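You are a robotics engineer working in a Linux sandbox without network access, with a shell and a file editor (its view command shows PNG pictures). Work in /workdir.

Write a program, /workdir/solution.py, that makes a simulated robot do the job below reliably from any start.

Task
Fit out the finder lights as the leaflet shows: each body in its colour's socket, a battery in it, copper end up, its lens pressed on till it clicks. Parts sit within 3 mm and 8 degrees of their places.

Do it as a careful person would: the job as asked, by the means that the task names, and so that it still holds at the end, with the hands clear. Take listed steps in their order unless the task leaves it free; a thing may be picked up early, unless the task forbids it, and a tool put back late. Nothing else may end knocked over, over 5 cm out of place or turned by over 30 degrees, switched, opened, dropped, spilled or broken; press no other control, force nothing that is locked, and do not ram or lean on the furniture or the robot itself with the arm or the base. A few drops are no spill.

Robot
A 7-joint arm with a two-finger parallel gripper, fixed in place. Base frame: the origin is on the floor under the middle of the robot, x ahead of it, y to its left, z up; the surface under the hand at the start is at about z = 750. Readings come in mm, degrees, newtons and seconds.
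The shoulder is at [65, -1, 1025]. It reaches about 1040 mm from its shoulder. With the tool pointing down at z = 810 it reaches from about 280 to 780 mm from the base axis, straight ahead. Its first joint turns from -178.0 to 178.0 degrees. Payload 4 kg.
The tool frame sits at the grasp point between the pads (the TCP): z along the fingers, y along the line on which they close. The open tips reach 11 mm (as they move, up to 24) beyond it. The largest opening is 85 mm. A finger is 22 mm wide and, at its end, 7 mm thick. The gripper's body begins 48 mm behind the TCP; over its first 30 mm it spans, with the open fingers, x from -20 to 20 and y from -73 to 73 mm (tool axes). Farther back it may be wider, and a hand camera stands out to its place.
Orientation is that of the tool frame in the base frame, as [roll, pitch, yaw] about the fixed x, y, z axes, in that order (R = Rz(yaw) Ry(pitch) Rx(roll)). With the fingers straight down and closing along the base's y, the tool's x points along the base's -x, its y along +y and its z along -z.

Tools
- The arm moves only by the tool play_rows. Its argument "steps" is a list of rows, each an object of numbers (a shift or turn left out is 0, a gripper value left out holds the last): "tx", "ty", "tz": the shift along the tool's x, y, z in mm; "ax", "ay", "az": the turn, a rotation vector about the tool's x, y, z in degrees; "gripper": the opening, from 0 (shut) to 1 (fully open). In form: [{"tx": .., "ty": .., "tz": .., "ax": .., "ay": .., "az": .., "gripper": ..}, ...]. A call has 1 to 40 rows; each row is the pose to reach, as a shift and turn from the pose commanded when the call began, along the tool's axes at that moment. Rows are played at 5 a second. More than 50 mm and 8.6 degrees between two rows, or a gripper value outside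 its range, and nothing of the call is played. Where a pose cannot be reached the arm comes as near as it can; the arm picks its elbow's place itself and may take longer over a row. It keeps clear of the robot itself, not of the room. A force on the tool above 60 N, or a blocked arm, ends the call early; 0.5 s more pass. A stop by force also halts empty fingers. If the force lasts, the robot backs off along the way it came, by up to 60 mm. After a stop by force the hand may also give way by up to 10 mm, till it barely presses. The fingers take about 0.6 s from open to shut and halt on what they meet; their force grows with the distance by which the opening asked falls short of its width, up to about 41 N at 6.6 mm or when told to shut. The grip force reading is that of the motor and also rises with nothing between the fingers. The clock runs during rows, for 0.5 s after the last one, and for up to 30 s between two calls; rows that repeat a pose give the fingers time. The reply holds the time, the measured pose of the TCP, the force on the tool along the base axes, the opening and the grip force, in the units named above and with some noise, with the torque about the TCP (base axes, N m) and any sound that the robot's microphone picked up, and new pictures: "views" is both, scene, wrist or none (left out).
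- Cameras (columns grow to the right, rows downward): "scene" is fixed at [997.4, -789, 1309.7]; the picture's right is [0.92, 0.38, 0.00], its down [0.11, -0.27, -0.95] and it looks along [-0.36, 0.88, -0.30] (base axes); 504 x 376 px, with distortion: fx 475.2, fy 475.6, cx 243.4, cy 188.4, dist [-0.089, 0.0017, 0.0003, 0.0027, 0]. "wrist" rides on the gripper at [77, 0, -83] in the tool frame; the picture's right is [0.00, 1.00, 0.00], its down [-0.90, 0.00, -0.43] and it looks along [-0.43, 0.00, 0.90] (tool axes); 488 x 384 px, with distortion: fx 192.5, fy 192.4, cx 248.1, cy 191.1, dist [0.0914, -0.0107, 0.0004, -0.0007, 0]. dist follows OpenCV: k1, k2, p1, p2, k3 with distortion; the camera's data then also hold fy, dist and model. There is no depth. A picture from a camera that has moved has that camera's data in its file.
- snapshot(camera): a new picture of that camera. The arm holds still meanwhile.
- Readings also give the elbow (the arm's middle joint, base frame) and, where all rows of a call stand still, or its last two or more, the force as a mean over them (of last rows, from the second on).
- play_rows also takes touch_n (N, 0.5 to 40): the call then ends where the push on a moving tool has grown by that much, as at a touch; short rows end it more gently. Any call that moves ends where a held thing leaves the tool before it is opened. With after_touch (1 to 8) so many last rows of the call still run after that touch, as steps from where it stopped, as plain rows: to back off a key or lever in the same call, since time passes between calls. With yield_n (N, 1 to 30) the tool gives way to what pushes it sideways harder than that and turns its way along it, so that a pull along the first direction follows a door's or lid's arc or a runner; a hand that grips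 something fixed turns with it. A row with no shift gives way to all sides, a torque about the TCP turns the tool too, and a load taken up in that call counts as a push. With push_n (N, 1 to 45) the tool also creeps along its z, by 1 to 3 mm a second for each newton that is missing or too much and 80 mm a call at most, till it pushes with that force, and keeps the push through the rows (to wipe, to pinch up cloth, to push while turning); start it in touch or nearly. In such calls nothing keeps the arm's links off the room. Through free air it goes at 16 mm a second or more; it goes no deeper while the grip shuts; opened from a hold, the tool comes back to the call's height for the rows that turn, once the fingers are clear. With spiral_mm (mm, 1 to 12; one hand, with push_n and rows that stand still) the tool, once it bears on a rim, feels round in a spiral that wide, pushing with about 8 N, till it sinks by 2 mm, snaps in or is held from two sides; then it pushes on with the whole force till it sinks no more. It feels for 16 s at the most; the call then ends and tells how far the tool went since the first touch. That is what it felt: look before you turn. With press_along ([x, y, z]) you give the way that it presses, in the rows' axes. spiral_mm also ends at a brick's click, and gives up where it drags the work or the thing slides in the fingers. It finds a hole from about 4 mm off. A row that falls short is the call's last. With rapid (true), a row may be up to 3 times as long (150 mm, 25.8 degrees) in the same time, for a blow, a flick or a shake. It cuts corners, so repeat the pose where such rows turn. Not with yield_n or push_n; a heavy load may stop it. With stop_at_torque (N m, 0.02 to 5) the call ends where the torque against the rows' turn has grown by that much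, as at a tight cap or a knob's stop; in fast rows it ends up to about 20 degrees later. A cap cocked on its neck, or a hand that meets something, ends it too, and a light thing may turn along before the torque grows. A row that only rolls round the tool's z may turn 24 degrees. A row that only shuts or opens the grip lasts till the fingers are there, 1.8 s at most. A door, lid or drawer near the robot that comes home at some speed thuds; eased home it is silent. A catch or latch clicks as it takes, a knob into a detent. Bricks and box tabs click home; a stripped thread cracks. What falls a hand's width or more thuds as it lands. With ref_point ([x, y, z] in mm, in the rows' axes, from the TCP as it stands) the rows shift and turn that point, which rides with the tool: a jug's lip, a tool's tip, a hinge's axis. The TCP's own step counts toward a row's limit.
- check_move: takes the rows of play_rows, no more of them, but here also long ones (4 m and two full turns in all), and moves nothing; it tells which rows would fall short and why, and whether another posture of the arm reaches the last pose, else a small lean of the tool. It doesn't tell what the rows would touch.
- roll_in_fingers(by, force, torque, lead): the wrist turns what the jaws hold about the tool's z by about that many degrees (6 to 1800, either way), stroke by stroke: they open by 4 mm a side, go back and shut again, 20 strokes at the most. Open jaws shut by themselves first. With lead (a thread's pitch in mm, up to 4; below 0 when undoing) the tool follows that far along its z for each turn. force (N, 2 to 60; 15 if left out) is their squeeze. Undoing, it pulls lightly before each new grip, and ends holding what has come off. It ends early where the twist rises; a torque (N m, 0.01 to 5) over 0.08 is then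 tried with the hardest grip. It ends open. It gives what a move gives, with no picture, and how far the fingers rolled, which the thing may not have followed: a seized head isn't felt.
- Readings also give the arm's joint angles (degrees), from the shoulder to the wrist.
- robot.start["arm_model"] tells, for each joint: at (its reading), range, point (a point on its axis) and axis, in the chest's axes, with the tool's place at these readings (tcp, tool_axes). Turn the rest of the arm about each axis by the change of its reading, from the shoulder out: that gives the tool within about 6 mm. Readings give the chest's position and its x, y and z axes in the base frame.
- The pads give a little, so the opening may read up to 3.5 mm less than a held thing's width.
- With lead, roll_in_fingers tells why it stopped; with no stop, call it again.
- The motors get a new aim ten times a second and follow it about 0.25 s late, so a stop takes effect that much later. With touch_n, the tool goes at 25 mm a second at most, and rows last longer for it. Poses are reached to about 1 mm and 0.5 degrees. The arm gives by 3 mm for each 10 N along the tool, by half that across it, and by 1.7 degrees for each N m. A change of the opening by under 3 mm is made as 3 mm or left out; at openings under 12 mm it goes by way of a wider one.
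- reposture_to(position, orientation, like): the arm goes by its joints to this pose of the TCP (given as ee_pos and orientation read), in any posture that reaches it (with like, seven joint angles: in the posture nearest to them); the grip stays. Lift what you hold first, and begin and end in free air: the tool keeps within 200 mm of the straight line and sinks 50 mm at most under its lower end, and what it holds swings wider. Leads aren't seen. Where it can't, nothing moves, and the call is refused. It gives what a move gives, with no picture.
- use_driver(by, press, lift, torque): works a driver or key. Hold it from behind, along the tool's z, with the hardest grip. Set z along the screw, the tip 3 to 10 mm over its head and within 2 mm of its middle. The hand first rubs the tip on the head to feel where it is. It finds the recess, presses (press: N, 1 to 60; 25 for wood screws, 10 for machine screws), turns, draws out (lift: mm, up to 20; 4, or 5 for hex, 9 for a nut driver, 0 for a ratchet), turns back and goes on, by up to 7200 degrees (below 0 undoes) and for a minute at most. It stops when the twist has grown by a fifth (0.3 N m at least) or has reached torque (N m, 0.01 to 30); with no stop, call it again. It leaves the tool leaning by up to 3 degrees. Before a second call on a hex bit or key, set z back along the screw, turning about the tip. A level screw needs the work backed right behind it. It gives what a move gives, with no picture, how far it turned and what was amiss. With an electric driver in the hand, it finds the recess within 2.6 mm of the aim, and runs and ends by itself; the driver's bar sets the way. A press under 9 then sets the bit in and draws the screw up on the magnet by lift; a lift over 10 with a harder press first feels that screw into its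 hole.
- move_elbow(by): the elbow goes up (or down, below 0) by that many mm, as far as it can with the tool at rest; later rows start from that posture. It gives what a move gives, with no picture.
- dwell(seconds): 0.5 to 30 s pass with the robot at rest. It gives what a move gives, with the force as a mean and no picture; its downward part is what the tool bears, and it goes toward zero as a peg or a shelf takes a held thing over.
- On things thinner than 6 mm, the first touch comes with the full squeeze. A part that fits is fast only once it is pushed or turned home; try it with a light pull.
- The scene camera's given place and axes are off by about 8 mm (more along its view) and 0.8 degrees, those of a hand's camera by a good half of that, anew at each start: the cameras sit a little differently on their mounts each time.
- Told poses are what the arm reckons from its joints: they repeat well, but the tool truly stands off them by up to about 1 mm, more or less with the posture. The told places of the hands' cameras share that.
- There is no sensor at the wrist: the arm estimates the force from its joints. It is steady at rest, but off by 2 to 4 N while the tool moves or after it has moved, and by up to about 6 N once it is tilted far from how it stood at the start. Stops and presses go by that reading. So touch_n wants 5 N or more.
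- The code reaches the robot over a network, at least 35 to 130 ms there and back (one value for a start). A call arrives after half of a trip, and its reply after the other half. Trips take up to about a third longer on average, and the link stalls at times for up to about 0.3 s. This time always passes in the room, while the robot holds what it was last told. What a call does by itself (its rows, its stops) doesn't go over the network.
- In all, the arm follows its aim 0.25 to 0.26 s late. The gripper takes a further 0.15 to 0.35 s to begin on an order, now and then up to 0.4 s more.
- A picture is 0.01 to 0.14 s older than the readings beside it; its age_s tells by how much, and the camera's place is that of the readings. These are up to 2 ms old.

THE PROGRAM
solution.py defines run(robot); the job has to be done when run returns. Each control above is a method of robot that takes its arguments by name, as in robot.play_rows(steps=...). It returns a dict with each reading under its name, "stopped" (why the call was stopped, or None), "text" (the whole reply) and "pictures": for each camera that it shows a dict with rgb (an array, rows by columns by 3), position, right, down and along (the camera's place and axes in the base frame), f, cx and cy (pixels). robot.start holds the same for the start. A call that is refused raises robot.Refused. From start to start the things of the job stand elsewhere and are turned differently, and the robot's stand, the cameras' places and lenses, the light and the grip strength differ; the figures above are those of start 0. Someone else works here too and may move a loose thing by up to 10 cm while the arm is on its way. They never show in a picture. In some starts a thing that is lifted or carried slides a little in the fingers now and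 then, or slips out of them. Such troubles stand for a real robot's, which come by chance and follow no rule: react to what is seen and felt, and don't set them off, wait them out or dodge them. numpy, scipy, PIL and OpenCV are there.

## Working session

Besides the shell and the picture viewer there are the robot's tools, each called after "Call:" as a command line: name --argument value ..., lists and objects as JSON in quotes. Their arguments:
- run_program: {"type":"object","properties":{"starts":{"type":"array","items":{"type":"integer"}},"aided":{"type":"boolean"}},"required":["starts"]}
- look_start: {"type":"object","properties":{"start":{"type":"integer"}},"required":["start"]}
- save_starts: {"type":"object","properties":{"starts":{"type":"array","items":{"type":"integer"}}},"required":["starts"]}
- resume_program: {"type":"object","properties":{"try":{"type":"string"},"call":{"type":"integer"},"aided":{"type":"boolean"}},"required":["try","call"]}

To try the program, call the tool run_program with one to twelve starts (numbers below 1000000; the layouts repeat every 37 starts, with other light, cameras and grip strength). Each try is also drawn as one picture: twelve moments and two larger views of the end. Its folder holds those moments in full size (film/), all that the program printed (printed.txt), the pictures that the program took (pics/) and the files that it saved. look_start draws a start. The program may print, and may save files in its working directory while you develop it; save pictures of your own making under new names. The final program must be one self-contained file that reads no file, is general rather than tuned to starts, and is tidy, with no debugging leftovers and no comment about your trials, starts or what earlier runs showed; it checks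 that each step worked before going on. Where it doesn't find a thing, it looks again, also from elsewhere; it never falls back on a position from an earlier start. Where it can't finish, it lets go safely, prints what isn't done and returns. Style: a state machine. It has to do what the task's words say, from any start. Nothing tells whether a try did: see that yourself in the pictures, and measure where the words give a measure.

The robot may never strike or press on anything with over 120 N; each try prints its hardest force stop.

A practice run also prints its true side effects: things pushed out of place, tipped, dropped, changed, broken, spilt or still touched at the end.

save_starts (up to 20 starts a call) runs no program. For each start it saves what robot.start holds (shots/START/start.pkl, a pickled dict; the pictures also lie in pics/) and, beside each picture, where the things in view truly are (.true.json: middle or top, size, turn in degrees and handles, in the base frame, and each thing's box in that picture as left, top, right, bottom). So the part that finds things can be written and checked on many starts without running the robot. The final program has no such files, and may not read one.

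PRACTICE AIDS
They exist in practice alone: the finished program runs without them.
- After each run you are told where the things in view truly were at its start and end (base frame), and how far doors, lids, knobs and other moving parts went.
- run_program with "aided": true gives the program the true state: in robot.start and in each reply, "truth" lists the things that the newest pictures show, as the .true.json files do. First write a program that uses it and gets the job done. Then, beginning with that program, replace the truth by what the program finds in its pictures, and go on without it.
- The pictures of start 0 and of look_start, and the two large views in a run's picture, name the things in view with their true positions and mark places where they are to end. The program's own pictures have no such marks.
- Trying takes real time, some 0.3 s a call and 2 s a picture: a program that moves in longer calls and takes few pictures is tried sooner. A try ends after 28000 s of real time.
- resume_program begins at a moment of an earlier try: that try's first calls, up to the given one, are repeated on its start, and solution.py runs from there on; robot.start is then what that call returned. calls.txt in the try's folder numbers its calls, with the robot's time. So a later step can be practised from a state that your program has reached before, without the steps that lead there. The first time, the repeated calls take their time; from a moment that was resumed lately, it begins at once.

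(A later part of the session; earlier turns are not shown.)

```bash
cd /workdir && cat src/c_kit.py src/d_arm.py
```

```text
# ---------------------------------------------------------------------------- what is where

@dataclass(eq=False)
class Socket:
    colour: str
    x: float
    filled: int = 0  # how many of the leaflet's steps are done in it
    trouble: str = ""  # why its light was given up


class Kit:
    """The dock and what is fitted in it, the tray, and the loose parts."""

    def __init__(self, dock, colours):
        self.dock = dock
        self.sockets = [Socket(colour, x) for colour, x in zip(colours, SOCKET_X)]
        self.tray = None
        self.loose = []

    @property
    def floor(self):
        return self.dock.p[2] - DOCK_SIZE[2]

    @property
    def clear_z(self):
        """The height from which on nothing in the kit is in the way."""
        tops = [part.cloud[:, 2].max() for part in self.loose + self.fitted()]
        return max(tops + [self.dock.p[2] - SOCKET_DEPTH + HEIGHT["body"]]) + 10

    def seated(self, socket, kind):
        """A part of a socket's light, where it belongs."""
        pose = self.dock @ Pose.upright((socket.x, 0, SEAT_Z[kind] - SOCKET_DEPTH), 90)
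        return Part(kind, "copper" if kind == "battery" else socket.colour, pose)

    def fitted(self):
        return [self.seated(socket, kind) for socket in self.sockets for kind in STEPS[:socket.filled]]

    def wanted(self):
        """The parts that are still to be fitted."""
        return [self.seated(socket, kind) for socket in self.sockets if not socket.trouble
                for kind in STEPS[socket.filled:]]

    def missing(self):
        """The wanted parts whose place is not known, one of each name."""
        lacking = collections.Counter(p.name for p in self.wanted()) - collections.Counter(p.name for p in self.loose)
        return list({part.name: part for part in self.wanted() if part.name in lacking}.values())

    def label(self, socket):
        return self.dock.apply(box((*LABEL_SIZE, 0), (socket.x, LABEL_Y, 0)))

    def known(self, colour, others=()):
        """The clouds of the labels, the fitted parts and some others that pass for a colour."""
        alike = ("yellow", "copper") if colour in ("yellow", "copper") else (colour,)
        return ([self.label(socket) for socket in self.sockets if socket.colour in alike]
                + [part.paint for part in self.fitted() + list(others) if part.colour in alike])

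    def on_tray(self, points):
        return (np.abs(self.tray.inverse().apply(points)[..., :2]) < np.array(TRAY_SIZE) / 2).all(-1)

    def ground(self, point):
        """The height of what a part standing at a point stands on."""
        in_dock, in_tray = self.dock.inverse().apply(point)[:2], self.tray.inverse().apply(point)[:2]
        if any(np.linalg.norm(in_dock - [x, 0]) < 6 for x in SOCKET_X):
            return self.dock.p[2] - SOCKET_DEPTH
        if (np.abs(in_dock) < np.array(DOCK_SIZE[:2]) / 2).all():
            return self.dock.p[2]
        if (np.abs(in_tray - [0, RACK_Y]) < np.array(RACK_SIZE[:2]) / 2).all():
            return self.floor + RACK_FLOOR
        return self.floor if self.on_tray(point) else self.floor - TRAY_FLOOR

    def clearance(self, points, but=None):
        """How near some points come to the things that stand on the tray's floor."""
        in_tray = self.tray.inverse().apply(points)
        beyond = (np.abs(in_tray[:, :2]) - np.array(TRAY_SIZE) / 2).max(1)
        distances = [np.maximum(np.abs(beyond + TRAY_RIM[0] / 2) - TRAY_RIM[0] / 2, in_tray[:, 2] - TRAY_RIM[1]),
                     to_box(in_tray, box(RACK_SIZE, (0, RACK_Y, RACK_SIZE[2] / 2))),
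                     to_box(self.dock.inverse().apply(points), box(DOCK_SIZE, -UP * DOCK_SIZE[2] / 2))]
        for part in self.loose + self.fitted():
            if part is not but:
                local, half = part.pose.inverse().apply(points), HEIGHT[part.kind] / 2
                distances.append(np.maximum(np.linalg.norm(local[:, :2], axis=1) - RADIUS[part.kind],
                                            np.abs(local[:, 2] - half) - half))
                if part.kind == "body":
                    distances.append(to_box(local, CLIP))
        return float(np.min(distances))

    def forget(self, part):
        self.loose = [other for other in self.loose if other is not part]

    # ------------------------------------------------------------------ finding parts

    def standing_parts(self, view):
        """Every reading of a picture's blobs as wanted parts that stand on the tray."""
        found = []
        for part in {part.name: part for part in self.wanted()}.values():
            part = part.at(Pose(UP * (self.floor + RACK_FLOOR * (part.kind == "battery"))))
            for blob in view.blobs(part.colour, self.known(part.colour)):
                guess = match_blob(view, blob, part)
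                if guess.score > 0.6 and self.on_tray(guess.pose.p) and view.shows(blob, 0.0).mean() > 0.85:
                    clip_behind = Pose.upright(guess.pose.p, heading(guess.pose.p - view.camera.p))
                    fit = fit_part([view], guess.at(clip_behind), ON_GROUND)
                    found.append(replace(fit, score=fit.score * guess.score))
        return [part for part in found if part.score > 0.42]

    def take_stock(self, views):
        """List the standing parts: one body and one lens of a colour, each in its own place."""
        def apart(a, b):
            return a is None or b is None or a.distance(b) > 20

        found, parts = [part for view in views for part in self.standing_parts(view)], []
        for colour in COLOURS:
            rivals = [[None] + [p for p in found if p.name == f"{colour} {kind}"] for kind in ("body", "lens")]
            pairs = [[p for p in pair if p] for pair in itertools.product(*rivals) if apart(*pair)]
            parts += max(pairs, key=lambda pair: sum(p.score for p in pair))
        for battery in sorted((p for p in found if p.kind == "battery"), key=lambda p: -p.score):
            if all(apart(battery, other) for other in parts):
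                parts.append(battery)
        for part in parts:
            part.sure = part.kind != "body" and part.score > 0.7 and abs(self.ground(part.pose.p) - part.pose.p[2]) < 1
        self.loose = parts

    def leads(self, views):
        """Guesses at the missing parts, from patches of their colours that nothing else accounts for."""
        leads = []
        for part in self.missing():
            ranked = []
            for view in views:
                for blob in view.blobs(part.colour, self.known(part.colour, self.loose), least=12):
                    guess = match_blob(view, blob, part.at(Pose(UP * (self.floor + 10 - PAINTED[part.kind][:, 2].mean()))))
                    if guess.score > 0.2 and view.shows(blob, 0.0).mean() > 0.5:
                        saturation = sample(view.hsv, (blob + centroid(blob)) / 2)[:, 1].mean()
                        ranked.append((self.on_tray(guess.pose.p) + saturation + guess.score / 4, guess))
            picked = []
            for _, guess in sorted(ranked, key=lambda entry: -entry[0]):
                if all(guess.distance(other) > 30 for other in picked):
                    picked.append(guess)
            leads += picked[:3]
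        return leads

    def settle(self, part):
        """Make a part that is nearly upright, flat or on the ground exactly so. Also tells if it is all that."""
        square = False
        for axis in (UP, -UP, level(part.axis)):
            if angle(part.axis, axis) < 10 and not square:
                rotation = unit(np.cross(part.axis, axis)) * angle(part.axis, axis)
                part, square = part.at(part.pose.turned(rotation, part.middle)), True
        height = part.cloud[:, 2].min() - self.ground(part.middle)
        return (part.at(part.pose.raised(-height)), square) if height < 4 else (part, False)

    def measure(self, views, guess):
        """Find a part in any posture near a guess, from several pictures. Returns None if it is not there."""
        others = [part for part in self.loose if part is not guess]
        sightings = []
        for view in views:
            expected = view.project(guess.paint.mean(0))
            near = [(view, blob) for blob in view.blobs(guess.colour, self.known(guess.colour, others), least=12)
                    if np.linalg.norm(centroid(blob) - expected) < 60]
            sightings += sorted(near, key=lambda sighting: -match_blob(*sighting, guess).score)[:1]
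        if len(sightings) < 2:
            return None
        options = dict(covers=[p.cloud for p in others + self.fitted() if p.distance(guess) > 20], shaft=True)
        found = []
        for part in postures(sightings, guess)[:4]:
            part = fit_part(views, find_clip(views, part) if part.kind == "body" else part, ANYWHERE, **options)
            part, resting = self.settle(part)
            part = find_clip(views, part) if part.kind == "body" else part
            part = fit_part(views, part, ON_GROUND if resting else ANYWHERE, **options)
            cover = np.mean([overlap(blob, view.outline(part.paint)) for view, blob in sightings])
            found.append(replace(part, score=part.score * cover * (1.0 if resting else 0.85), sure=True))
        best = max(found, key=lambda part: part.score)
        return best if best.score > 0.3 else None

    def find_again(self, view, part):
        """Find a loose part anew in one picture, taking it to have kept its posture."""
        others = [other for other in self.loose if other is not part]
        guesses = [match_blob(view, blob, part) for blob in view.blobs(part.colour, self.known(part.colour, others))]
        guesses = [guess for guess in guesses if guess.score > 0.45]
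        if not guesses:
            return None
        guess = max(guesses, key=lambda guess: guess.score - guess.distance(part) / 200)
        fit = fit_part([view], part if guess.distance(part) < 3 else guess, ON_GROUND[:6] + (2,), shaft=part.pose.tilt > 30)
        return fit if fit.score > 0.45 else None

    def shows_seated(self, view, socket):
        """Whether a picture shows the last part of a socket's light fully down in its seat."""
        part = self.seated(socket, STEPS[socket.filled - 1])
        above = {"body": SOCKET_DEPTH + 2, "battery": COPPER_Z + 3, "lens": 1}[part.kind]
        fit = fit_part([view], part, IN_SEAT, covers=[self.label(socket)], above=above)
        return fit.score > 0.4 and fit.distance(part) < 5

    def shows_colour(self, view, socket):
        """Whether a picture shows the colour of the last part of a socket's light at its seat."""
        part = self.seated(socket, STEPS[socket.filled - 1])
        rim = part.pose.apply(rings((NECK_RADIUS - 1 if part.kind == "body" else 5.0, HEIGHT[part.kind] - 1)))
        return sample(view.painted(part.colour, pale=0.6), view.project(rim)).mean() > 0.1


# ---------------------------------------------------------------------------- the arm

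class Stopped(Exception):
    """A move ended before its goal."""


class Arm:
    """Moves in the base frame, on top of the robot's relative rows."""

    ROWS_PER_CALL = 20
    WRIST_TURN = 150.0  # how far the camera may be turned from facing away from the robot

    def __init__(self, robot):
        self.robot = robot
        self.reply = robot.start
        self.aim = self.pose
        self.unreached = []
        model = robot.start["arm_model"]
        joints = np.array(model["point"], float)
        self.shoulder = np.array(robot.start["chest position"]) + [joints[0, 0], joints[0, 1], joints[1, 2]]
        self.upper_arm = float(np.linalg.norm(joints[3] - joints[1]))
        self.forearm = float(np.linalg.norm(joints[5] - joints[3]))
        self.hand_length = float(np.linalg.norm(model["tcp"] - joints[5]))

    @property
    def pose(self):
        orientation = Rotation.from_euler("xyz", self.reply["orientation"], degrees=True)
        return Pose(self.reply["ee_pos"], orientation.as_matrix())

    @property
    def gap(self):
        return self.reply["finger_gap"]

    def bearing(self, point):
        return heading(point - self.shoulder)

    def wrist(self, pose):
        return pose.apply(-self.hand_length * UP)

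    def wrist_turn(self, pose):
        return wrap(pose.yaw - self.bearing(self.wrist(pose)))

    def joints(self, pose):
        """The joint angles for a pose with the elbow straight up, or None if it is too near or too far."""
        reach = self.wrist(pose) - self.shoulder
        length, way = np.linalg.norm(reach), unit(reach)
        if not 0.4 < length / (self.upper_arm + self.forearm) < 0.985:
            return None
        along = (self.upper_arm ** 2 - self.forearm ** 2 + length ** 2) / (2 * length)
        elbow = along * way + np.sqrt(self.upper_arm ** 2 - along ** 2) * unit(UP - way[2] * way)
        forearm, side = unit(reach - elbow), unit(np.cross(UP, way))
        hand = np.array([np.cross(side, forearm), side, forearm]) @ pose.R @ turn(180 * UP)
        twist, bend = heading(hand[:, 2]), angle(hand[:, 2], UP)
        roll = -heading([-hand[2, 0], hand[2, 1]])
        return np.array([heading(way), 90 - angle(elbow, level(way)), 0, angle(elbow, forearm), twist, bend, roll])

    def reaches(self, pose):
        """Whether the arm gets to a pose, with the wrist neither straight nor near its ends."""
        joints = self.joints(pose)
        return (joints is not None and abs(joints[4]) < 125 and 12 < joints[5] < 110
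                and max(abs(joints[6]), abs(self.wrist_turn(pose))) < self.WRIST_TURN
                and not any(np.linalg.norm(pose.p - other.p) < 30 and pose.angle_to(other) < 12 for other in self.unreached))

    def unwind(self, clear_z, slack):
        """Take up the plain posture again if a joint has strayed from it by more than some slack."""
        plain = self.joints(self.aim)
        if plain is None or np.abs(plain - self.reply["joint angles"]).max() < slack:
            return
        self.rise(clear_z + 55)
        try:
            self.reply = self.robot.reposture_to(position=self.reply["ee_pos"], orientation=self.reply["orientation"],
                                                 like=plain.round(1).tolist())
        except self.robot.Refused:
            return
        self.aim = self.pose

    def line(self, start, goal, step, ease=True):
        """Poses from start to goal; the hand turns the way that keeps the last joint in range."""
        a, b = start.tool_angles(), goal.tool_angles()
        last_joint = self.reply["joint angles"][6]
        wound = self.wrist_turn(start)
        if abs(wound) > self.WRIST_TURN:
            wound = last_joint + wrap(wound - last_joint)
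        swing = wrap(self.bearing(self.wrist(goal)) - self.bearing(self.wrist(start)))
        change = np.r_[self.wrist_turn(goal) - wound + swing, b[1:] - a[1:]]
        count = max(np.linalg.norm(goal.p - start.p) / step, np.linalg.norm(change) / 7.5)
        speeds = np.ones(max(int(np.ceil(count)), 1))
        if ease and count > 1:
            speeds = np.r_[0.4, speeds, 0.4]
        return [Pose.tool(start.p + share * (goal.p - start.p), *(a + share * change))
                for share in np.cumsum(speeds) / speeds.sum()]

    def play(self, poses, gap=None, **options):
        """Play one call's rows, and keep track of the pose that the robot now aims for."""
        start, back, rows = self.aim, self.aim.inverse(), []
        for pose in poses:
            relative = back @ pose
            values = np.r_[relative.p, Rotation.from_matrix(relative.R).as_rotvec(degrees=True)]
            rows.append(dict(zip(("tx", "ty", "tz", "ax", "ay", "az"), values.round(4).tolist())))
            if gap is not None:
                rows[-1]["gripper"] = min(gap / 85.0, 1.0)
        try:
            self.reply = self.robot.play_rows(steps=rows, **options)
        except self.robot.Refused as refusal:
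            raise Stopped(str(refusal)) from refusal
        self.aim = poses[-1]
        if self.reply["stopped"]:
            way = unit(self.aim.p - start.p)
            self.aim = Pose(start.p + way * (way @ (self.pose.p - start.p)), self.aim.R)
            if np.linalg.norm(self.aim.p - self.pose.p) > 4 or self.aim.angle_to(self.pose) > 2:
                self.aim = self.pose
        return self.reply["stopped"]

    def follow(self, goals, gap=None, step=42.0):
        """Go through free air by way of some poses."""
        poses = []
        for goal in goals:
            poses += self.line(poses[-1] if poses else self.aim, goal, step)
        poses.append(poses[-1])
        for chunk in np.array_split(np.arange(len(poses)), -(-len(poses) // self.ROWS_PER_CALL)):
            why = self.play([poses[i] for i in chunk], gap)
            if why:
                raise Stopped(why)
            miss = np.linalg.norm(self.pose.p - self.aim.p)
            if miss > 15 or self.pose.angle_to(self.aim) > 5:
                self.aim = self.pose
                self.unreached.append(goals[-1])
                raise Stopped("the arm fell short of its goal")
        gain = 1.0 if miss > 2 else 0.2
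        error = Rotation.from_matrix(self.pose.R @ self.aim.R.T).as_rotvec(degrees=True)
        self.aim = Pose(self.aim.p + gain * (self.pose.p - self.aim.p), turn(gain * error) @ self.aim.R)

    def travel(self, goal, clear_z, gap=None, step=42.0):
        """Go to a pose, keeping the TCP at least at clear_z while it moves sideways."""
        self.unwind(clear_z, 100)
        stops = [self.aim.at_height(clear_z)] if self.aim.p[2] < clear_z - 1 else []
        if goal.p[2] < clear_z - 1:
            stops.append(goal.at_height(clear_z))
        self.follow(stops + [goal], gap, step)

    def rise(self, z):
        """Go straight up to a height, unless the TCP is there already."""
        if self.aim.p[2] < z:
            self.follow([self.aim.at_height(z)], step=30)

    def feel(self, goal, force, step):
        """Go straight on till the goal or a touch. Returns how far the TCP still is over the goal."""
        step = max(step, np.linalg.norm(goal.p - self.aim.p) / 38)
        self.play(self.line(self.aim, goal, step, ease=False) + [goal], touch_n=force)
        return self.pose.p[2] - goal.p[2]

    def grip(self, gap):
        self.play([self.aim], gap)

    def heard_click(self):
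        return any(line.startswith("heard") and ("snap" in line or "click" in line)
                   for line in self.reply["text"].lower().splitlines())
```

```bash
cd /workdir && cat src/e_plan.py src/z_dev.py
```

```text
# ---------------------------------------------------------------------------- grasps

@dataclass
class Grasp:
    tool: Pose  # in the part's frame
    width: float
    opening: int
    for_seat: bool = False  # whether it can bring the part straight to its seat


def finger_tips(gap):
    return grid((-11, 11), (0,), (tip_reach(gap),))


def pinch(part, height, yaw, lean, depth, play=14, aside=0.0):
    """A grasp at a height on a part's axis, with the finger tips reaching depth below that point."""
    tool, point = Pose.tool((0, 0, 0), yaw, lean), part.pose.apply(UP * height)
    across = (part.cloud - point) @ tool.R[:, 1]
    width = float(np.ptp(across))
    tool = tool.moved(point + aside * level(tool.R[:, 0]) - tool.apply([0, -across.min() - width / 2, tip_reach(width) - 7]))
    tool = tool.raised(point[2] - depth - tool.apply(finger_tips(width))[:, 2].min())
    return Grasp(part.pose.inverse() @ tool, width, round(width + play))


class Planner:
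    """Chooses grasps and free spots that the arm reaches and where the hand has room."""

    TIP_HEIGHT = {"body": 21.5, "battery": 31.0, "lens": 3.5}  # of the finger tips over the foot, for fitting
    GRIP_HEIGHT = {"body": 24.0, "battery": 28.0, "lens": 14.5}  # of the pads over the foot, for moving
    LEANS = range(-30, 66, 5)
    STAND_OFF = 40.0

    def __init__(self, arm, kit):
        self.arm, self.kit = arm, kit

    def over(self, tool, held):
        """The tool's pose, at the height where the part that it holds clears the kit."""
        return tool.raised(self.kit.clear_z - tool.apply(held.cloud)[:, 2].min())

    def stand_off(self, tool, held):
        """A pose from which the camera sees both the held part and its seat."""
        return self.over(tool, held).moved(-self.STAND_OFF * level(tool.R[:, 0]))

    def reaches(self, tool, held):
        return self.arm.reaches(tool) and self.arm.reaches(self.over(tool, held))

    @staticmethod
    def placing(seat, held):
        """The tool's pose that brings a held part to its seat."""
        tool = held.pose.inverse()
        return seat.pose @ Pose.upright((0, 0, 0), 0 if held.kind == "body" else -tool.yaw) @ tool

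    def best(self, part, options):
        """Of (cost, grasp) pairs, the best grasp within reach, counting a lack of room as a cost."""
        best, least, ground = None, np.inf, part.cloud[:, 2].min()
        for cost, grasp in sorted(options, key=lambda option: option[0]):
            tool = part.pose @ grasp.tool
            if cost < least and self.reaches(tool, part.at(grasp.tool.inverse())):
                points = tool.apply(hand_points(grasp.opening))
                room = self.kit.clearance(points, but=part)
                cost += 4 * max(7 - room, 0)
                if room > 0.5 and cost < least and points[:, 2].min() > ground + 0.5:
                    best, least = grasp, cost
        return best

    def to_seat(self, part, seat):
        """The grasp with which a standing part goes straight to its seat, if there is one."""
        if part.pose.tilt > 3:
            return None
        if part.kind == "body":
            yaws = [(part.pose.yaw + back + off, abs(off) / 3 + back / 9) for back in (0, 180) for off in range(-20, 21, 10)]
            yaws += [(part.pose.yaw + side, 14) for side in (-90, 90)]
        else:
            yaws = [(seat.pose.yaw + off, abs(off) / 30) for off in range(-180, 180, 15)]
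        options = []
        for (yaw, cost), lean, play in itertools.product(yaws, range(0, 36, 5), (14, 8)):
            grasp = replace(pinch(part, self.TIP_HEIGHT[part.kind] + 7, yaw, lean, 7, play), for_seat=True)
            held = part.at(grasp.tool.inverse())
            if self.reaches(self.placing(seat, held), held):
                options.append((cost + lean / 2 + 2.5 * (14 - play), grasp))
        return self.best(part, options)

    def resting_leans(self, held):
        """The leans at which a held part can be set down, as (rank, lean): standing, lying, upside down."""
        standing = heading([-held.axis[2], held.axis[0]])
        if abs(held.axis[1]) > 0.7:
            return [(1, 0.0)]
        leans = [(rank, wrap(standing + off)) for rank, off in ((0, 0), (1, 90), (1, -90), (2, 180))]
        return [(rank, lean) for rank, lean in leans if self.LEANS[0] - 5 < lean < self.LEANS[-1] + 5]

    def to_rest(self, part):
        """The grasp with which a part is best brought to a free spot, if there is one."""
        vertical, height = abs(part.axis[2]) > 0.995, self.GRIP_HEIGHT[part.kind]
        depth = min(11.0, part.pose.apply(UP * height)[2] - part.cloud[:, 2].min() - 1.5)
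        yaws = part.pose.yaw + np.arange(0, 360, 90 if part.kind == "body" else 15) if vertical else heading(part.axis) + np.array([0, 180])
        grasps = [pinch(part, height, yaw, lean, depth, play) for yaw in yaws for lean in self.LEANS for play in (14, 8)]
        if abs(part.axis[2]) < 0.2:
            grasps += [pinch(part, HEIGHT[part.kind] / 2, heading(part.axis) + side, lean, depth, 10, aside)
                       for side in (-90, 90) for lean in (0, 15, 30) for aside in (0, -6, 6)]
        options = []
        for grasp in grasps:
            rank, rest_lean = self.resting_leans(part.at(grasp.tool.inverse()))[0]
            tool = part.pose @ grasp.tool
            steepness = max(abs(rest_lean - 17.5), abs(tool.tool_angles()[1] - 17.5))
            options.append((100 * rank + steepness / 5 + abs(self.arm.wrist_turn(tool)) / 30 - (grasp.opening - grasp.width), grasp))
        return self.best(part, options)

    def plan(self, part, seat):
        return self.to_seat(part, seat) or self.to_rest(part)

    def resting(self, held, gap):
        """The tool's pose that sets a held part down on a free spot of the tray, if there is one."""
        kit, here = self.kit, self.arm.pose.p
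        half = np.array(TRAY_SIZE) / 2 - 30
        spots = kit.tray.apply(grid(np.arange(-half[0], half[0] + 1, 12.5), np.arange(-half[1], half[1] + 1, 12.5), (0,)))
        room = np.array([kit.clearance(spot + rings((6.0, 10.0), count=8)) for spot in spots]) + 6
        choices = [(np.linalg.norm(spot - here) / 20 + abs(swing) / 6 + 2 * max(40 - free, 0), spot, swing)
                   for spot, free in zip(spots, room) if free > 24 for swing in range(-135, 136, 15)]
        choices.sort(key=lambda choice: choice[0])
        for (_, lean), (_, spot, swing) in itertools.product(self.resting_leans(held), choices):
            tool = Pose.tool((0, 0, 0), self.arm.bearing(spot) + swing, lean)
            tool = tool.moved(spot - tool.apply(held.middle))
            tool = tool.raised(kit.floor - tool.apply(held.cloud)[:, 2].min())
            if (self.reaches(tool, held) and self.arm.reaches(tool.at_height(kit.clear_z + 55))
                    and kit.clearance(tool.apply(np.vstack([held.cloud, hand_points(round(gap) + 10)]))) > 6):
                return tool
        return None




import pickle as _pickle, time as _time, builtins as _b, traceback as _tb
np.set_printoptions(suppress=True, linewidth=200, precision=2)
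_CHAOS = 0
_KNOWN = ('clock','ee_pos','orientation','wrist_force','torque','finger_gap','finger_force','joint angles','elbow','chest position','chest axes',"joints allow a turn about the tool's z of",'mean force','taken')
_out = None; _G = {}
def _log(*a): _b.print(*a, file=_out, flush=True)
def print(*a): _log(*a); _b.print(*a)
class _Logged:
    def __init__(s, robot):
        s.robot = robot; s.start = robot.start; s.Refused = robot.Refused; s.f = open('log.pkl', 'wb'); s.n = 0; s.state = ''; s.clock = 0
        s.keep('start', {}, robot.start)
    def keep(s, name, kw, r):
        q = dict(r); s.clock = r.get('clock', s.clock)
        if q.get('pictures'):
            q['pictures'] = {c: {k: v for k, v in p.items() if k != 'rgb'} for c, p in r['pictures'].items()}
        _pickle.dump((s.n, name, kw, q, s.state), s.f); s.f.flush(); s.n += 1
    def __getattr__(s, name):
        def call(**kw):
            r = getattr(s.robot, name)(**kw)
            extra = [l[:150] for l in r['text'].split('\n') if l.split(':')[0] not in _KNOWN and 'as much as was asked' not in l]
            if extra: _log(f'    ! {s.n} {s.state}', extra, r.get('ee_pos'), r.get('finger_gap'))
            s.keep(name, kw, r)
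            return r
        return call
def _ps(p): return p and f'{p.name} {p.middle.round(1)} tilt {p.pose.tilt:.0f} head {heading(p.axis) if p.pose.tilt > 3 else p.pose.yaw:.1f} s {p.score:.2f}'
def _pp(p): return p and (p.kind, p.colour, p.pose.p, p.pose.R, p.score, p.sure)
def _state(name):
    f = getattr(Job, name)
    def g(self):
        self.robot.state = name; _G['job'] = self; k = self.kit
        if name != 'choose': _log(f'[{self.robot.n}] {name}')
        if k: _pickle.dump((self.robot.n, name, self.mount, (k.dock.p, k.dock.R), k.tray and (k.tray.p, k.tray.R), [(s.colour, s.filled) for s in k.sockets], [_pp(p) for p in k.loose], _pp(self.part), _pp(self.held)), _G['states']); _G['states'].flush()
        _G['seq'].append(name)
        try: r = f(self)
        except (Stopped, GiveUp) as e: _log('  !!', type(e).__name__, e); raise
        if name == 'calibrate': _log('mount', self.mount, self.kit.dock.p, round(self.kit.dock.yaw, 2))
        if name == 'survey':
            _log('  tray', k.dock.inverse().apply(k.tray.p), 'loose', len(k.loose), 'min', min([round(p.score, 2) for p in k.loose] + [9]), 'unsure', [p.name for p in k.loose if not p.sure and p.kind != 'body'], 'missing', [p.name for p in k.missing()])
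            for p in self.leads: _log('  lead', _ps(p))
        return r
    setattr(Job, name, g)
for _s in State: _state(_s.name.lower())
def _after(cls, name, show):
    f = getattr(cls, name)
    def g(self, *a, **k):
        t = _time.process_time(); r = f(self, *a, **k); t = _time.process_time() - t
        _log('  ' + name, show(self, r, *a), f'({t:.0f}s)' if t > 2 else ''); return r
    setattr(cls, name, g)
_fit = fit_part
def fit_part(*a, **k):
    r = _fit(*a, **k); _G['fit'] = (a[1], r); return r
_fd = fit_dock
def fit_dock(*a, **k):
    r = _fd(*a, **k)
    if _G['job'].robot.state == 'align': _log('  dock', r[0].p - a[1].p, round(r[0].yaw - a[1].yaw, 2), round(r[2], 2))
    return r
_after(Kit, 'measure', lambda s, r, v, g: f'{_ps(g)} -> {_ps(r)}')
_after(Kit, 'find_again', lambda s, r, v, p: r and f'{_ps(r)} off {r.distance(p):.1f} turned {r.pose.angle_to(p.pose):.1f}')
_after(Kit, 'shows_seated', lambda s, r, v, k: f"{r} {_G['fit'][1].name} {_G['fit'][1].middle - _G['fit'][0].middle} s {_G['fit'][1].score:.2f}")
_after(Kit, 'shows_colour', lambda s, r, v, k: r)
_after(Planner, 'plan', lambda s, r, p, seat: r and f'{p.name} seat {r.for_seat} {(p.pose @ r.tool).tool_angles()[:2]} rel {r.tool.yaw:.0f} w {r.width:.1f} o {r.opening}')
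_after(Planner, 'resting', lambda s, r, h, g: r and f'{s.kit.tray.inverse().apply(r.p)} {r.tool_angles()[:2]} tilt {(r @ h.pose).tilt:.0f}')
_after(Arm, 'feel', lambda s, r, g, f, st: f"{f} left {r:.1f} side {(s.pose.p - g.p)[:2]} F {s.reply['wrist_force']}")
def _hand(s, r, v):
    n = s.plan.tool.inverse(); h = s.held
    return f"{r} d {h.middle - h.at(n).middle} rot {Rotation.from_matrix(h.pose.R @ n.R.T).as_rotvec(degrees=True)} s {h.score:.2f} gap {s.arm.gap}"
_after(Job, 'see_in_hand', _hand)

_play = Arm.play
def _chaos_play(self, poses, gap=None, **options):
    job = _G.get('job'); rng = _G['rng']
    if _CHAOS and job and job.held and job.robot.state == 'align' and len(poses) > 4 and job.jams == 0 and _G['drops'] < _CHAOS:
        key = (job.socket.colour, job.socket.filled)
        if key in _G['when']:
            _G['when'].remove(key); _G['drops'] += 1
            _play(self, poses[:int(rng.integers(2, len(poses) - 1))], gap)
            _log('  CHAOS drop', job.held.name, 'at', job.kit.tray.inverse().apply(self.pose.p))
            _play(self, [self.aim], self.gap + 8); _play(self, [self.aim], 0)
            raise Stopped('chaos')
    return _play(self, poses, gap, **options)
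Arm.play = _chaos_play

_run = run
def run(robot):
    global _out
    _out = open('debug.txt', 'w'); _G['states'] = open('states.pkl', 'wb'); _G['seq'] = []; _G['drops'] = 0
    rng = _G['rng'] = np.random.default_rng(int(robot.start['pictures']['wrist']['rgb'].astype(int).sum()))
    _G['when'] = [(COLOURS[int(rng.integers(5))], k % 3) for k in range(_CHAOS)]
    r = _Logged(robot)
    try: _run(r)
    except Exception: print(_tb.format_exc()[-900:])
    c = collections.Counter(_G['seq'])
    _b.print('t', round(r.clock), {k: c[k] - n for k, n in dict(find_dock=1, calibrate=1, survey=1, examine=5, approach=15, grasp=15, align=15, insert=15, press=0, set_down=0, recover=0, inspect=1).items() if c[k] != n})
```

```bash
cd /workdir && cat src/f_job.py
```

```text
# ---------------------------------------------------------------------------- the job

class State(enum.Enum):
    FIND_DOCK = enum.auto()
    CALIBRATE = enum.auto()
    SURVEY = enum.auto()
    CHOOSE = enum.auto()
    EXAMINE = enum.auto()
    APPROACH = enum.auto()
    GRASP = enum.auto()
    ALIGN = enum.auto()
    INSERT = enum.auto()
    PRESS = enum.auto()
    VERIFY = enum.auto()
    SET_DOWN = enum.auto()
    RECOVER = enum.auto()
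    INSPECT = enum.auto()
    FINISH = enum.auto()


class GiveUp(Exception):
    """The light in hand cannot be finished."""


class Job:
    """The state machine: each state is the method of its name, and returns the next state."""

    # Where the tray is looked at from, round by round: offset across it, distance, swing and lean.
    SURVEYS = ((-40, 220, 0, 10), (10, 200, 0, 30), (-60, 240, 40, 5), (-40, 340, 0, 15), (-20, 220, -40, 20))
    # Where a part is aimed after each jam, from its seat: x, y and yaw.
    PROBES = ((0, 0, 0), (0, 0, 0), (0.8, 0, 7), (-0.8, 0, -7))

    def __init__(self, robot):
        self.robot = robot
        self.arm = Arm(robot)
        self.mount = np.zeros(6)
        self.first_view = View(robot.start["pictures"]["wrist"], self.arm.pose, self.arm.gap, self.mount)
        self.camera_in_tool = self.arm.pose.inverse() @ self.first_view.told
        self.kit = self.planner = None
        self.calibrated = False
        self.leads = []
        self.socket = None  # whose light is being worked on
        self.part = None  # the loose part that is wanted
        self.plan = None  # how it is grasped
        self.held = None  # the part in the hand, with its pose in the tool's frame
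        self.jams = 0
        self.tries = collections.Counter()

    def run(self):
        state = State.FIND_DOCK
        while state is not State.FINISH:
            try:
                state = getattr(self, state.name.lower())()
            except Stopped:
                state = State.RECOVER
            except GiveUp as reason:
                state = self.give_up(str(reason))
        self.finish()

    def count_try(self, what, limit):
        """Count an attempt at something within the present step. Returns how many came before."""
        key = (what, self.socket and (self.socket.colour, self.socket.filled))
        self.tries[key] += 1
        if self.tries[key] > limit:
            raise GiveUp(f"too many attempts to {what}")
        return self.tries[key] - 1

    def give_up(self, reason):
        if self.socket is None or self.socket.trouble:
            print("Stopping:", reason)
            return State.FINISH
        self.socket.trouble = reason
        return State.SET_DOWN if self.held else State.CHOOSE

    def resume(self):
        """The state that goes on with the job after an upset."""
        if not self.calibrated:
            return State.CALIBRATE if self.kit else State.FIND_DOCK
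        if self.held:
            return State.ALIGN if self.plan.for_seat and not self.socket.trouble else State.SET_DOWN
        return State.SURVEY

    @property
    def seat(self):
        return self.kit.seated(self.socket, self.part.kind)

    @property
    def free_z(self):
        """The height at which the empty hand clears the kit."""
        return self.kit.clear_z + tip_reach(0)

    # ------------------------------------------------------------------ looking

    def look(self, tool=None):
        """Take a picture, from a pose if one is given."""
        if tool is not None:
            clear_z = self.free_z + 30 * bool(self.held) if self.kit else TABLE_Z + 120
            self.arm.travel(tool.at_height(max(tool.p[2], clear_z)), clear_z, gap=None if self.held else 85)
        picture = self.robot.snapshot(camera="wrist")["pictures"]["wrist"]
        return View(picture, self.arm.pose, self.arm.gap, self.mount)

    def look_at(self, point, distance, swing=0, lean=10):
        """Take a picture with a point just above the fingers in it, or as nearly so as the arm reaches."""
        outward, sight = level(point - self.arm.shoulder), distance * unit(np.array([0.0, -0.15, 1.0]))
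        for shift, less in itertools.product(sorted(range(-300, 150, 5), key=abs), range(0, max(lean - 10, 1), 4)):
            tool = Pose.tool((0, 0, 0), self.arm.bearing(point) + swing, lean - less)
            tool = tool.moved(point + shift * outward - (tool @ self.camera_in_tool).apply(sight))
            if self.arm.reaches(tool):
                return self.look(tool)
        return self.look()

    def look_from(self, offset, point):
        """Take a picture of a point with the camera at an offset from it, or as nearly so as the arm reaches."""
        sight, halo = self.first_view, point + box((50, 50, 0))
        for share, swing, lean in itertools.product((1, 0.6, 0.2), (0, -35, 35, -70, 70, -105, 105), (15, 25, 5, 35, -5)):
            tool = Pose.tool((0, 0, 0), self.arm.bearing(point) + swing, lean)
            tool = tool.moved(point + offset * [share, share, 1] - tool.apply(self.camera_in_tool.p))
            tool = tool.at_height(max(tool.p[2], self.free_z))
            if self.arm.reaches(tool) and sight.shows(sight.project((sight.tool @ tool.inverse()).apply(halo))).all():
                return self.look(tool)
        return self.look_at(point, np.linalg.norm(offset) + 30)

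    def look_round(self, point):
        """Yield pictures of a point from three sides."""
        for side in (120, -120, 0):
            yield self.look_from(turn(UP * (self.arm.bearing(point) + side)) @ [70, 0, 150], point)

    def holding(self):
        return self.arm.gap > 2 * RADIUS[self.held.kind] - 4.5

    def see_in_hand(self, view):
        """Measure how the held part sits between the fingers. Returns whether the picture shows it."""
        if not self.holding():
            raise Stopped("the part has left the hand")
        tool, best = view.tool, None
        pads = tool.apply([0, 0, tip_reach(view.gap) - 7])
        for x, z in sorted(itertools.product((0, -5, 5), (0, -6, 6, 12)), key=np.linalg.norm):
            guess = self.held.at(tool @ self.held.pose.moved([x, 0, z]))
            fit = fit_part([view], guess, IN_HAND, tool.R, pads, reaches=(7, 4, 2, 1.5), shaft=True)
            best = fit if best is None or fit.score > best.score + 0.1 else best
            if best.score > 0.65:
                break
        if best.score > 0.4:
            self.held = best.at(tool.inverse() @ best.pose)
        return best.score > 0.4

    # ------------------------------------------------------------------ states: finding things

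    def find_dock(self):
        """Look over the table till the dock's five labels show."""
        self.count_try("find the dock", 4)
        z = self.kit.dock.p[2] if self.calibrated else TABLE_Z + TRAY_FLOOR + DOCK_SIZE[2]
        first = float(np.clip(self.arm.bearing(self.arm.pose.p), 0, 70))
        spots = [Pose.upright(self.arm.shoulder, first + swing).at_height(z).apply([600, 0, 0])
                 for swing in (0, -40, 40, -80, 80, -120)]
        for spot, (distance, lean) in itertools.product([self.kit.dock.p] + spots if self.kit else spots, ((330, 10), (260, 25))):
            found = find_dock(self.look_at(spot, distance, lean=lean), z)
            if found and self.calibrated:
                self.kit.dock = found[0].at_height(z)
                return self.resume()
            if found:
                self.kit = Kit(*found)
                self.planner = Planner(self.arm, self.kit)
                return State.CALIBRATE
        raise GiveUp("the dock was not found")

    def calibrate(self):
        """Work out how the camera sits on the hand, from the dock seen from several sides."""
        self.count_try("calibrate the camera", 4)
        views, docks = [], []
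        for distance, swing, lean in ((200, 0, 28), (215, 65, 8), (190, 0, -5), (215, -65, 8)):
            view = self.look_at(self.kit.dock.p, distance, swing, lean)
            found = find_dock(view, self.kit.dock.p[2])
            dock, _, score = fit_dock([view], found[0] if found else self.kit.dock, (8, 4, 2))
            if score > 0.6:
                views.append(view)
                docks.append(dock)
        if len(views) < 3:
            return State.FIND_DOCK
        guess = Pose.upright(np.mean([dock.p for dock in docks], 0), docks[0].yaw)
        dock, mount, _ = fit_dock(views, guess, (12, 8, 4, 2, 1.5), mount=self.mount)
        views += [self.look_at(dock.apply([x, -20, 0]), 210) for x in (-170, 170)]
        dock, mount, score = fit_dock(views, dock, (6, 4, 2, 1.5), mount=mount)
        if score < 0.85:
            return State.FIND_DOCK
        self.kit.dock, self.mount, self.calibrated = dock, mount, True
        return State.SURVEY

    def survey(self):
        """Look over the whole tray, list the parts that stand on it, and note leads to the others."""
        kit = self.kit
        across, distance, swing, lean = self.SURVEYS[self.count_try("find the part", 10) % len(self.SURVEYS)]
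        middle = kit.tray.apply([0, across + 52, DOCK_SIZE[2]]) if kit.tray else kit.dock.apply([0, across, 0])
        along = (kit.tray or kit.dock).R[:, 0]
        views = [self.look_at(middle + x * along, distance, swing, lean) for x in (190, 0, -190)]
        kit.tray = kit.tray or find_tray(views, kit.dock)
        kit.take_stock(views)
        self.leads = kit.leads(views)
        return State.CHOOSE

    def choose(self):
        """Take up the next part in the leaflet's order, once every lead is followed up."""
        kit = self.kit
        waiting = [socket for socket in kit.sockets if socket.filled < len(STEPS) and not socket.trouble]
        if not waiting:
            self.socket = None
            return State.INSPECT
        self.socket = min(waiting, key=lambda socket: socket.filled)
        self.leads = [lead for lead in self.leads if lead.name in [part.name for part in kit.missing()]]
        if self.leads:
            self.part = self.leads.pop(0)
            return State.EXAMINE
        seat = kit.seated(self.socket, STEPS[self.socket.filled])
        fitting = [part for part in kit.loose if part.name == seat.name]
        if not fitting:
            return State.SURVEY
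        self.part = min(fitting, key=lambda part: (part.pose.tilt > 3, part.distance(seat)))
        return State.APPROACH if self.part.sure else State.EXAMINE

    def examine(self):
        """Look at a part from three sides to learn its posture."""
        kit, guess = self.kit, self.part
        part = kit.measure(list(self.look_round(guess.paint.mean(0))), guess)
        kit.forget(guess)
        if part is None:
            return State.CHOOSE
        for socket in kit.sockets:
            seat = kit.seated(socket, part.kind)
            if STEPS[socket.filled:][:1] == (part.kind,) and seat.name == part.name and seat.distance(part) < 4.5:
                self.socket = socket
                socket.filled += 1
                return State.PRESS if part.kind == "lens" else State.CHOOSE
        kit.loose.append(part)
        return State.CHOOSE

    # ------------------------------------------------------------------ states: handling a part

    def approach(self):
        """Hover over the part, and see that it is where the hand expects it."""
        self.count_try("pick up the part", 10)
        kit, part = self.kit, self.part
        self.plan = self.planner.plan(part, self.seat)
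        if self.plan is None:
            self.count_try("find a way to grasp the part", 2)
            return State.SURVEY
        tool = part.pose @ self.plan.tool
        hover = tool.raised(part.cloud[:, 2].max() + 10 - tool.apply(finger_tips(self.plan.width))[:, 2].min())
        self.arm.travel(hover, self.free_z, gap=self.plan.opening)
        seen = kit.find_again(self.look(), part)
        kit.forget(part)
        if seen is None:
            return State.SURVEY
        self.part = replace(seen, sure=seen.distance(part) < 4 and angle(seen.axis, part.axis) < 10)
        kit.loose.append(self.part)
        return State.GRASP if self.part.sure else State.CHOOSE

    def grasp(self):
        """Go down round the part and close the fingers; the opening tells whether they have it."""
        arm, tool = self.arm, self.part.pose @ self.plan.tool
        self.part.sure = False
        arm.follow([tool.at_height(arm.aim.p[2] - 4)])
        if arm.feel(tool, 9, 5) < 3:
            arm.grip(0)
            if abs(arm.gap - self.plan.width) < (4 if self.plan.for_seat else 7):
                self.kit.forget(self.part)
                self.held, self.jams = self.part.at(self.plan.tool.inverse()), 0
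                return self.resume()
            arm.grip(self.plan.opening)
        arm.rise(self.free_z)
        return State.CHOOSE

    def align(self):
        """Carry the part near to its seat, and measure it and the dock in one picture."""
        self.count_try("fit the part", 14)
        arm, kit, planner = self.arm, self.kit, self.planner
        goal = planner.stand_off(planner.placing(self.seat, self.held), self.held)
        arm.travel(goal, min(goal.p[2], planner.over(arm.aim, self.held).p[2]), step=30)
        view = self.look()
        if not self.see_in_hand(view):
            return State.SET_DOWN
        covers = [part.cloud for part in kit.fitted()] + [view.tool.apply(self.held.cloud)]
        dock, _, score = fit_dock([view], kit.dock, (4, 2, 1.5), covers)
        if score < 0.6:
            return State.FIND_DOCK
        kit.dock = dock
        if self.socket.filled and not kit.shows_colour(view, self.socket):
            self.socket.filled -= 1
            return State.SET_DOWN
        return State.INSERT if planner.reaches(planner.placing(self.seat, self.held), self.held) else State.SET_DOWN

    def insert(self):
        """Lower the part into its seat by touch, press a lens till it clicks, and let go."""
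        arm, kind = self.arm, self.held.kind
        x, y, yaw = self.PROBES[self.jams]
        home = self.planner.placing(self.seat.at(self.seat.pose @ Pose.upright((x, y, 0), yaw)), self.held)
        arm.travel(home.raised(SEAT_DEPTH[kind] + (10 if kind == "lens" else 4)), arm.aim.p[2], step=20)
        clicked = False
        if kind == "lens":
            left = arm.feel(home.raised(-2), 8, 2) - 2
            clicked = arm.heard_click()
            if left < SEAT_DEPTH[kind] + 2.5 and not clicked:
                left = arm.feel(home.raised(-12), 32, 1) - 12
                clicked = arm.heard_click()
            is_in = clicked or left < 4
        else:
            tips = self.held.pose.inverse().apply(finger_tips(arm.gap))[:, 2].min()
            is_in = arm.feel(home.raised(max(SEAT_DEPTH[kind] + 2 - tips, -2)), 8, 2) < 5
        if not self.holding():
            raise Stopped("the part has left the hand")
        if not is_in:
            self.jams += 1
            return State.ALIGN if self.jams < len(self.PROBES) else State.SET_DOWN
        arm.grip(arm.gap + 10)
        self.held = None
        self.socket.filled += 1
        return State.PRESS if kind == "lens" and not clicked else State.VERIFY

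    def press(self):
        """Push a lens that has not clicked home with the tips of the closed fingers."""
        arm, dome = self.arm, self.kit.seated(self.socket, "lens").pose.apply(UP * (HEIGHT["lens"] - 11))
        tools = [Pose.tool((0, 0, 0), arm.bearing(dome), lean) for lean in range(0, 36, 5)]
        tools = [tool.moved(dome - tool.apply(UP * (tip_reach(0) + 11))) for tool in tools]
        tool = next((tool for tool in tools if arm.reaches(tool.raised(20))), tools[-1])
        arm.rise(self.free_z)
        arm.travel(tool.raised(14), self.free_z, gap=0)
        arm.feel(tool.raised(-16), 38, 1)
        return State.VERIFY

    def verify(self):
        """Draw back and see that the part is in its seat, from other sides too if need be."""
        arm, kit, socket = self.arm, self.kit, self.socket
        arm.travel(arm.aim.at_height(self.free_z + 10).moved(-20 * level(arm.aim.R[:, 0])), self.free_z + 10)
        top = kit.seated(socket, STEPS[socket.filled - 1]).paint.mean(0)
        views = itertools.chain([self.look()], self.look_round(top))
        if any(kit.shows_seated(view, socket) for view in views):
            return State.CHOOSE
        socket.filled -= 1
        return State.SURVEY

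    def set_down(self):
        """Put the held part on a free spot of the tray, standing if the grasp allows it."""
        self.count_try("set the part down", 8)
        arm, kit = self.arm, self.kit
        arm.rise(self.planner.over(arm.aim, self.held).p[2])
        self.see_in_hand(self.look())
        place = self.planner.resting(self.held, arm.gap)
        if place is None:
            raise GiveUp("no free spot for the part")
        arm.travel(place.raised(15), kit.clear_z + 55, step=30)
        hand = place.apply(hand_points(round(arm.gap)))[:, 2].min() - kit.floor
        self.let_go(place.raised(-min(hand - 1, 4)))
        return State.CHOOSE

    def let_go(self, lowest):
        """Lower the held part till it touches or the tool is at a pose, open, and draw up."""
        arm = self.arm
        arm.feel(lowest, 6, 2)
        if not self.holding():
            raise Stopped("the part has left the hand")
        arm.grip(arm.gap + 10)
        self.kit.loose.append(replace(self.held, pose=arm.pose @ self.held.pose, sure=False))
        self.held = None
        arm.rise(self.free_z + 10)

    def recover(self):
        """After a move that ended early: get clear, and see whether the part is still in the hand."""
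        self.count_try("get on after a stopped move", 10)
        clear_z = (self.kit.clear_z if self.kit else TABLE_Z + 70) + 55
        self.arm.rise(clear_z)
        self.arm.unwind(clear_z, 30)
        self.arm.grip(None)
        if self.held and not self.holding():
            self.held = None
        return self.resume()

    # ------------------------------------------------------------------ states: ending

    def inspect(self):
        """See that every light still stands as it was fitted."""
        self.count_try("put the lights right", 3)
        kit = self.kit
        views = [self.look_at(kit.dock.apply([x, 0, 20]), 190, lean=lean) for x, lean in ((-55, 0), (55, 0), (0, 30))]
        undone = [socket for socket in kit.sockets
                  if socket.filled and not any(kit.shows_seated(view, socket) for view in views)]
        for socket in undone:
            socket.filled -= 1
        return State.SURVEY if undone else State.FINISH

    def finish(self):
        """Let go of anything that is still held, take the hand away, and say how the job stands."""
        try:
            if self.held and self.holding():
                self.let_go(self.arm.aim.raised(self.kit.floor - self.arm.aim.apply(self.held.cloud)[:, 2].min() - 4))
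            self.arm.rise(TABLE_Z + 190)
        except Stopped as stop:
            print("The hand could not be taken clear:", stop)
        if self.kit is None:
            print("Not done: no light is fitted out.")
            return
        undone = [socket for socket in self.kit.sockets if socket.filled < len(STEPS)]
        for socket in undone:
            print(f"Not done: the {socket.colour} light lacks its {', '.join(STEPS[socket.filled:])}. {socket.trouble}")
        if not undone:
            print("All five lights are fitted out.")


def run(robot):
    Job(robot).run()
```

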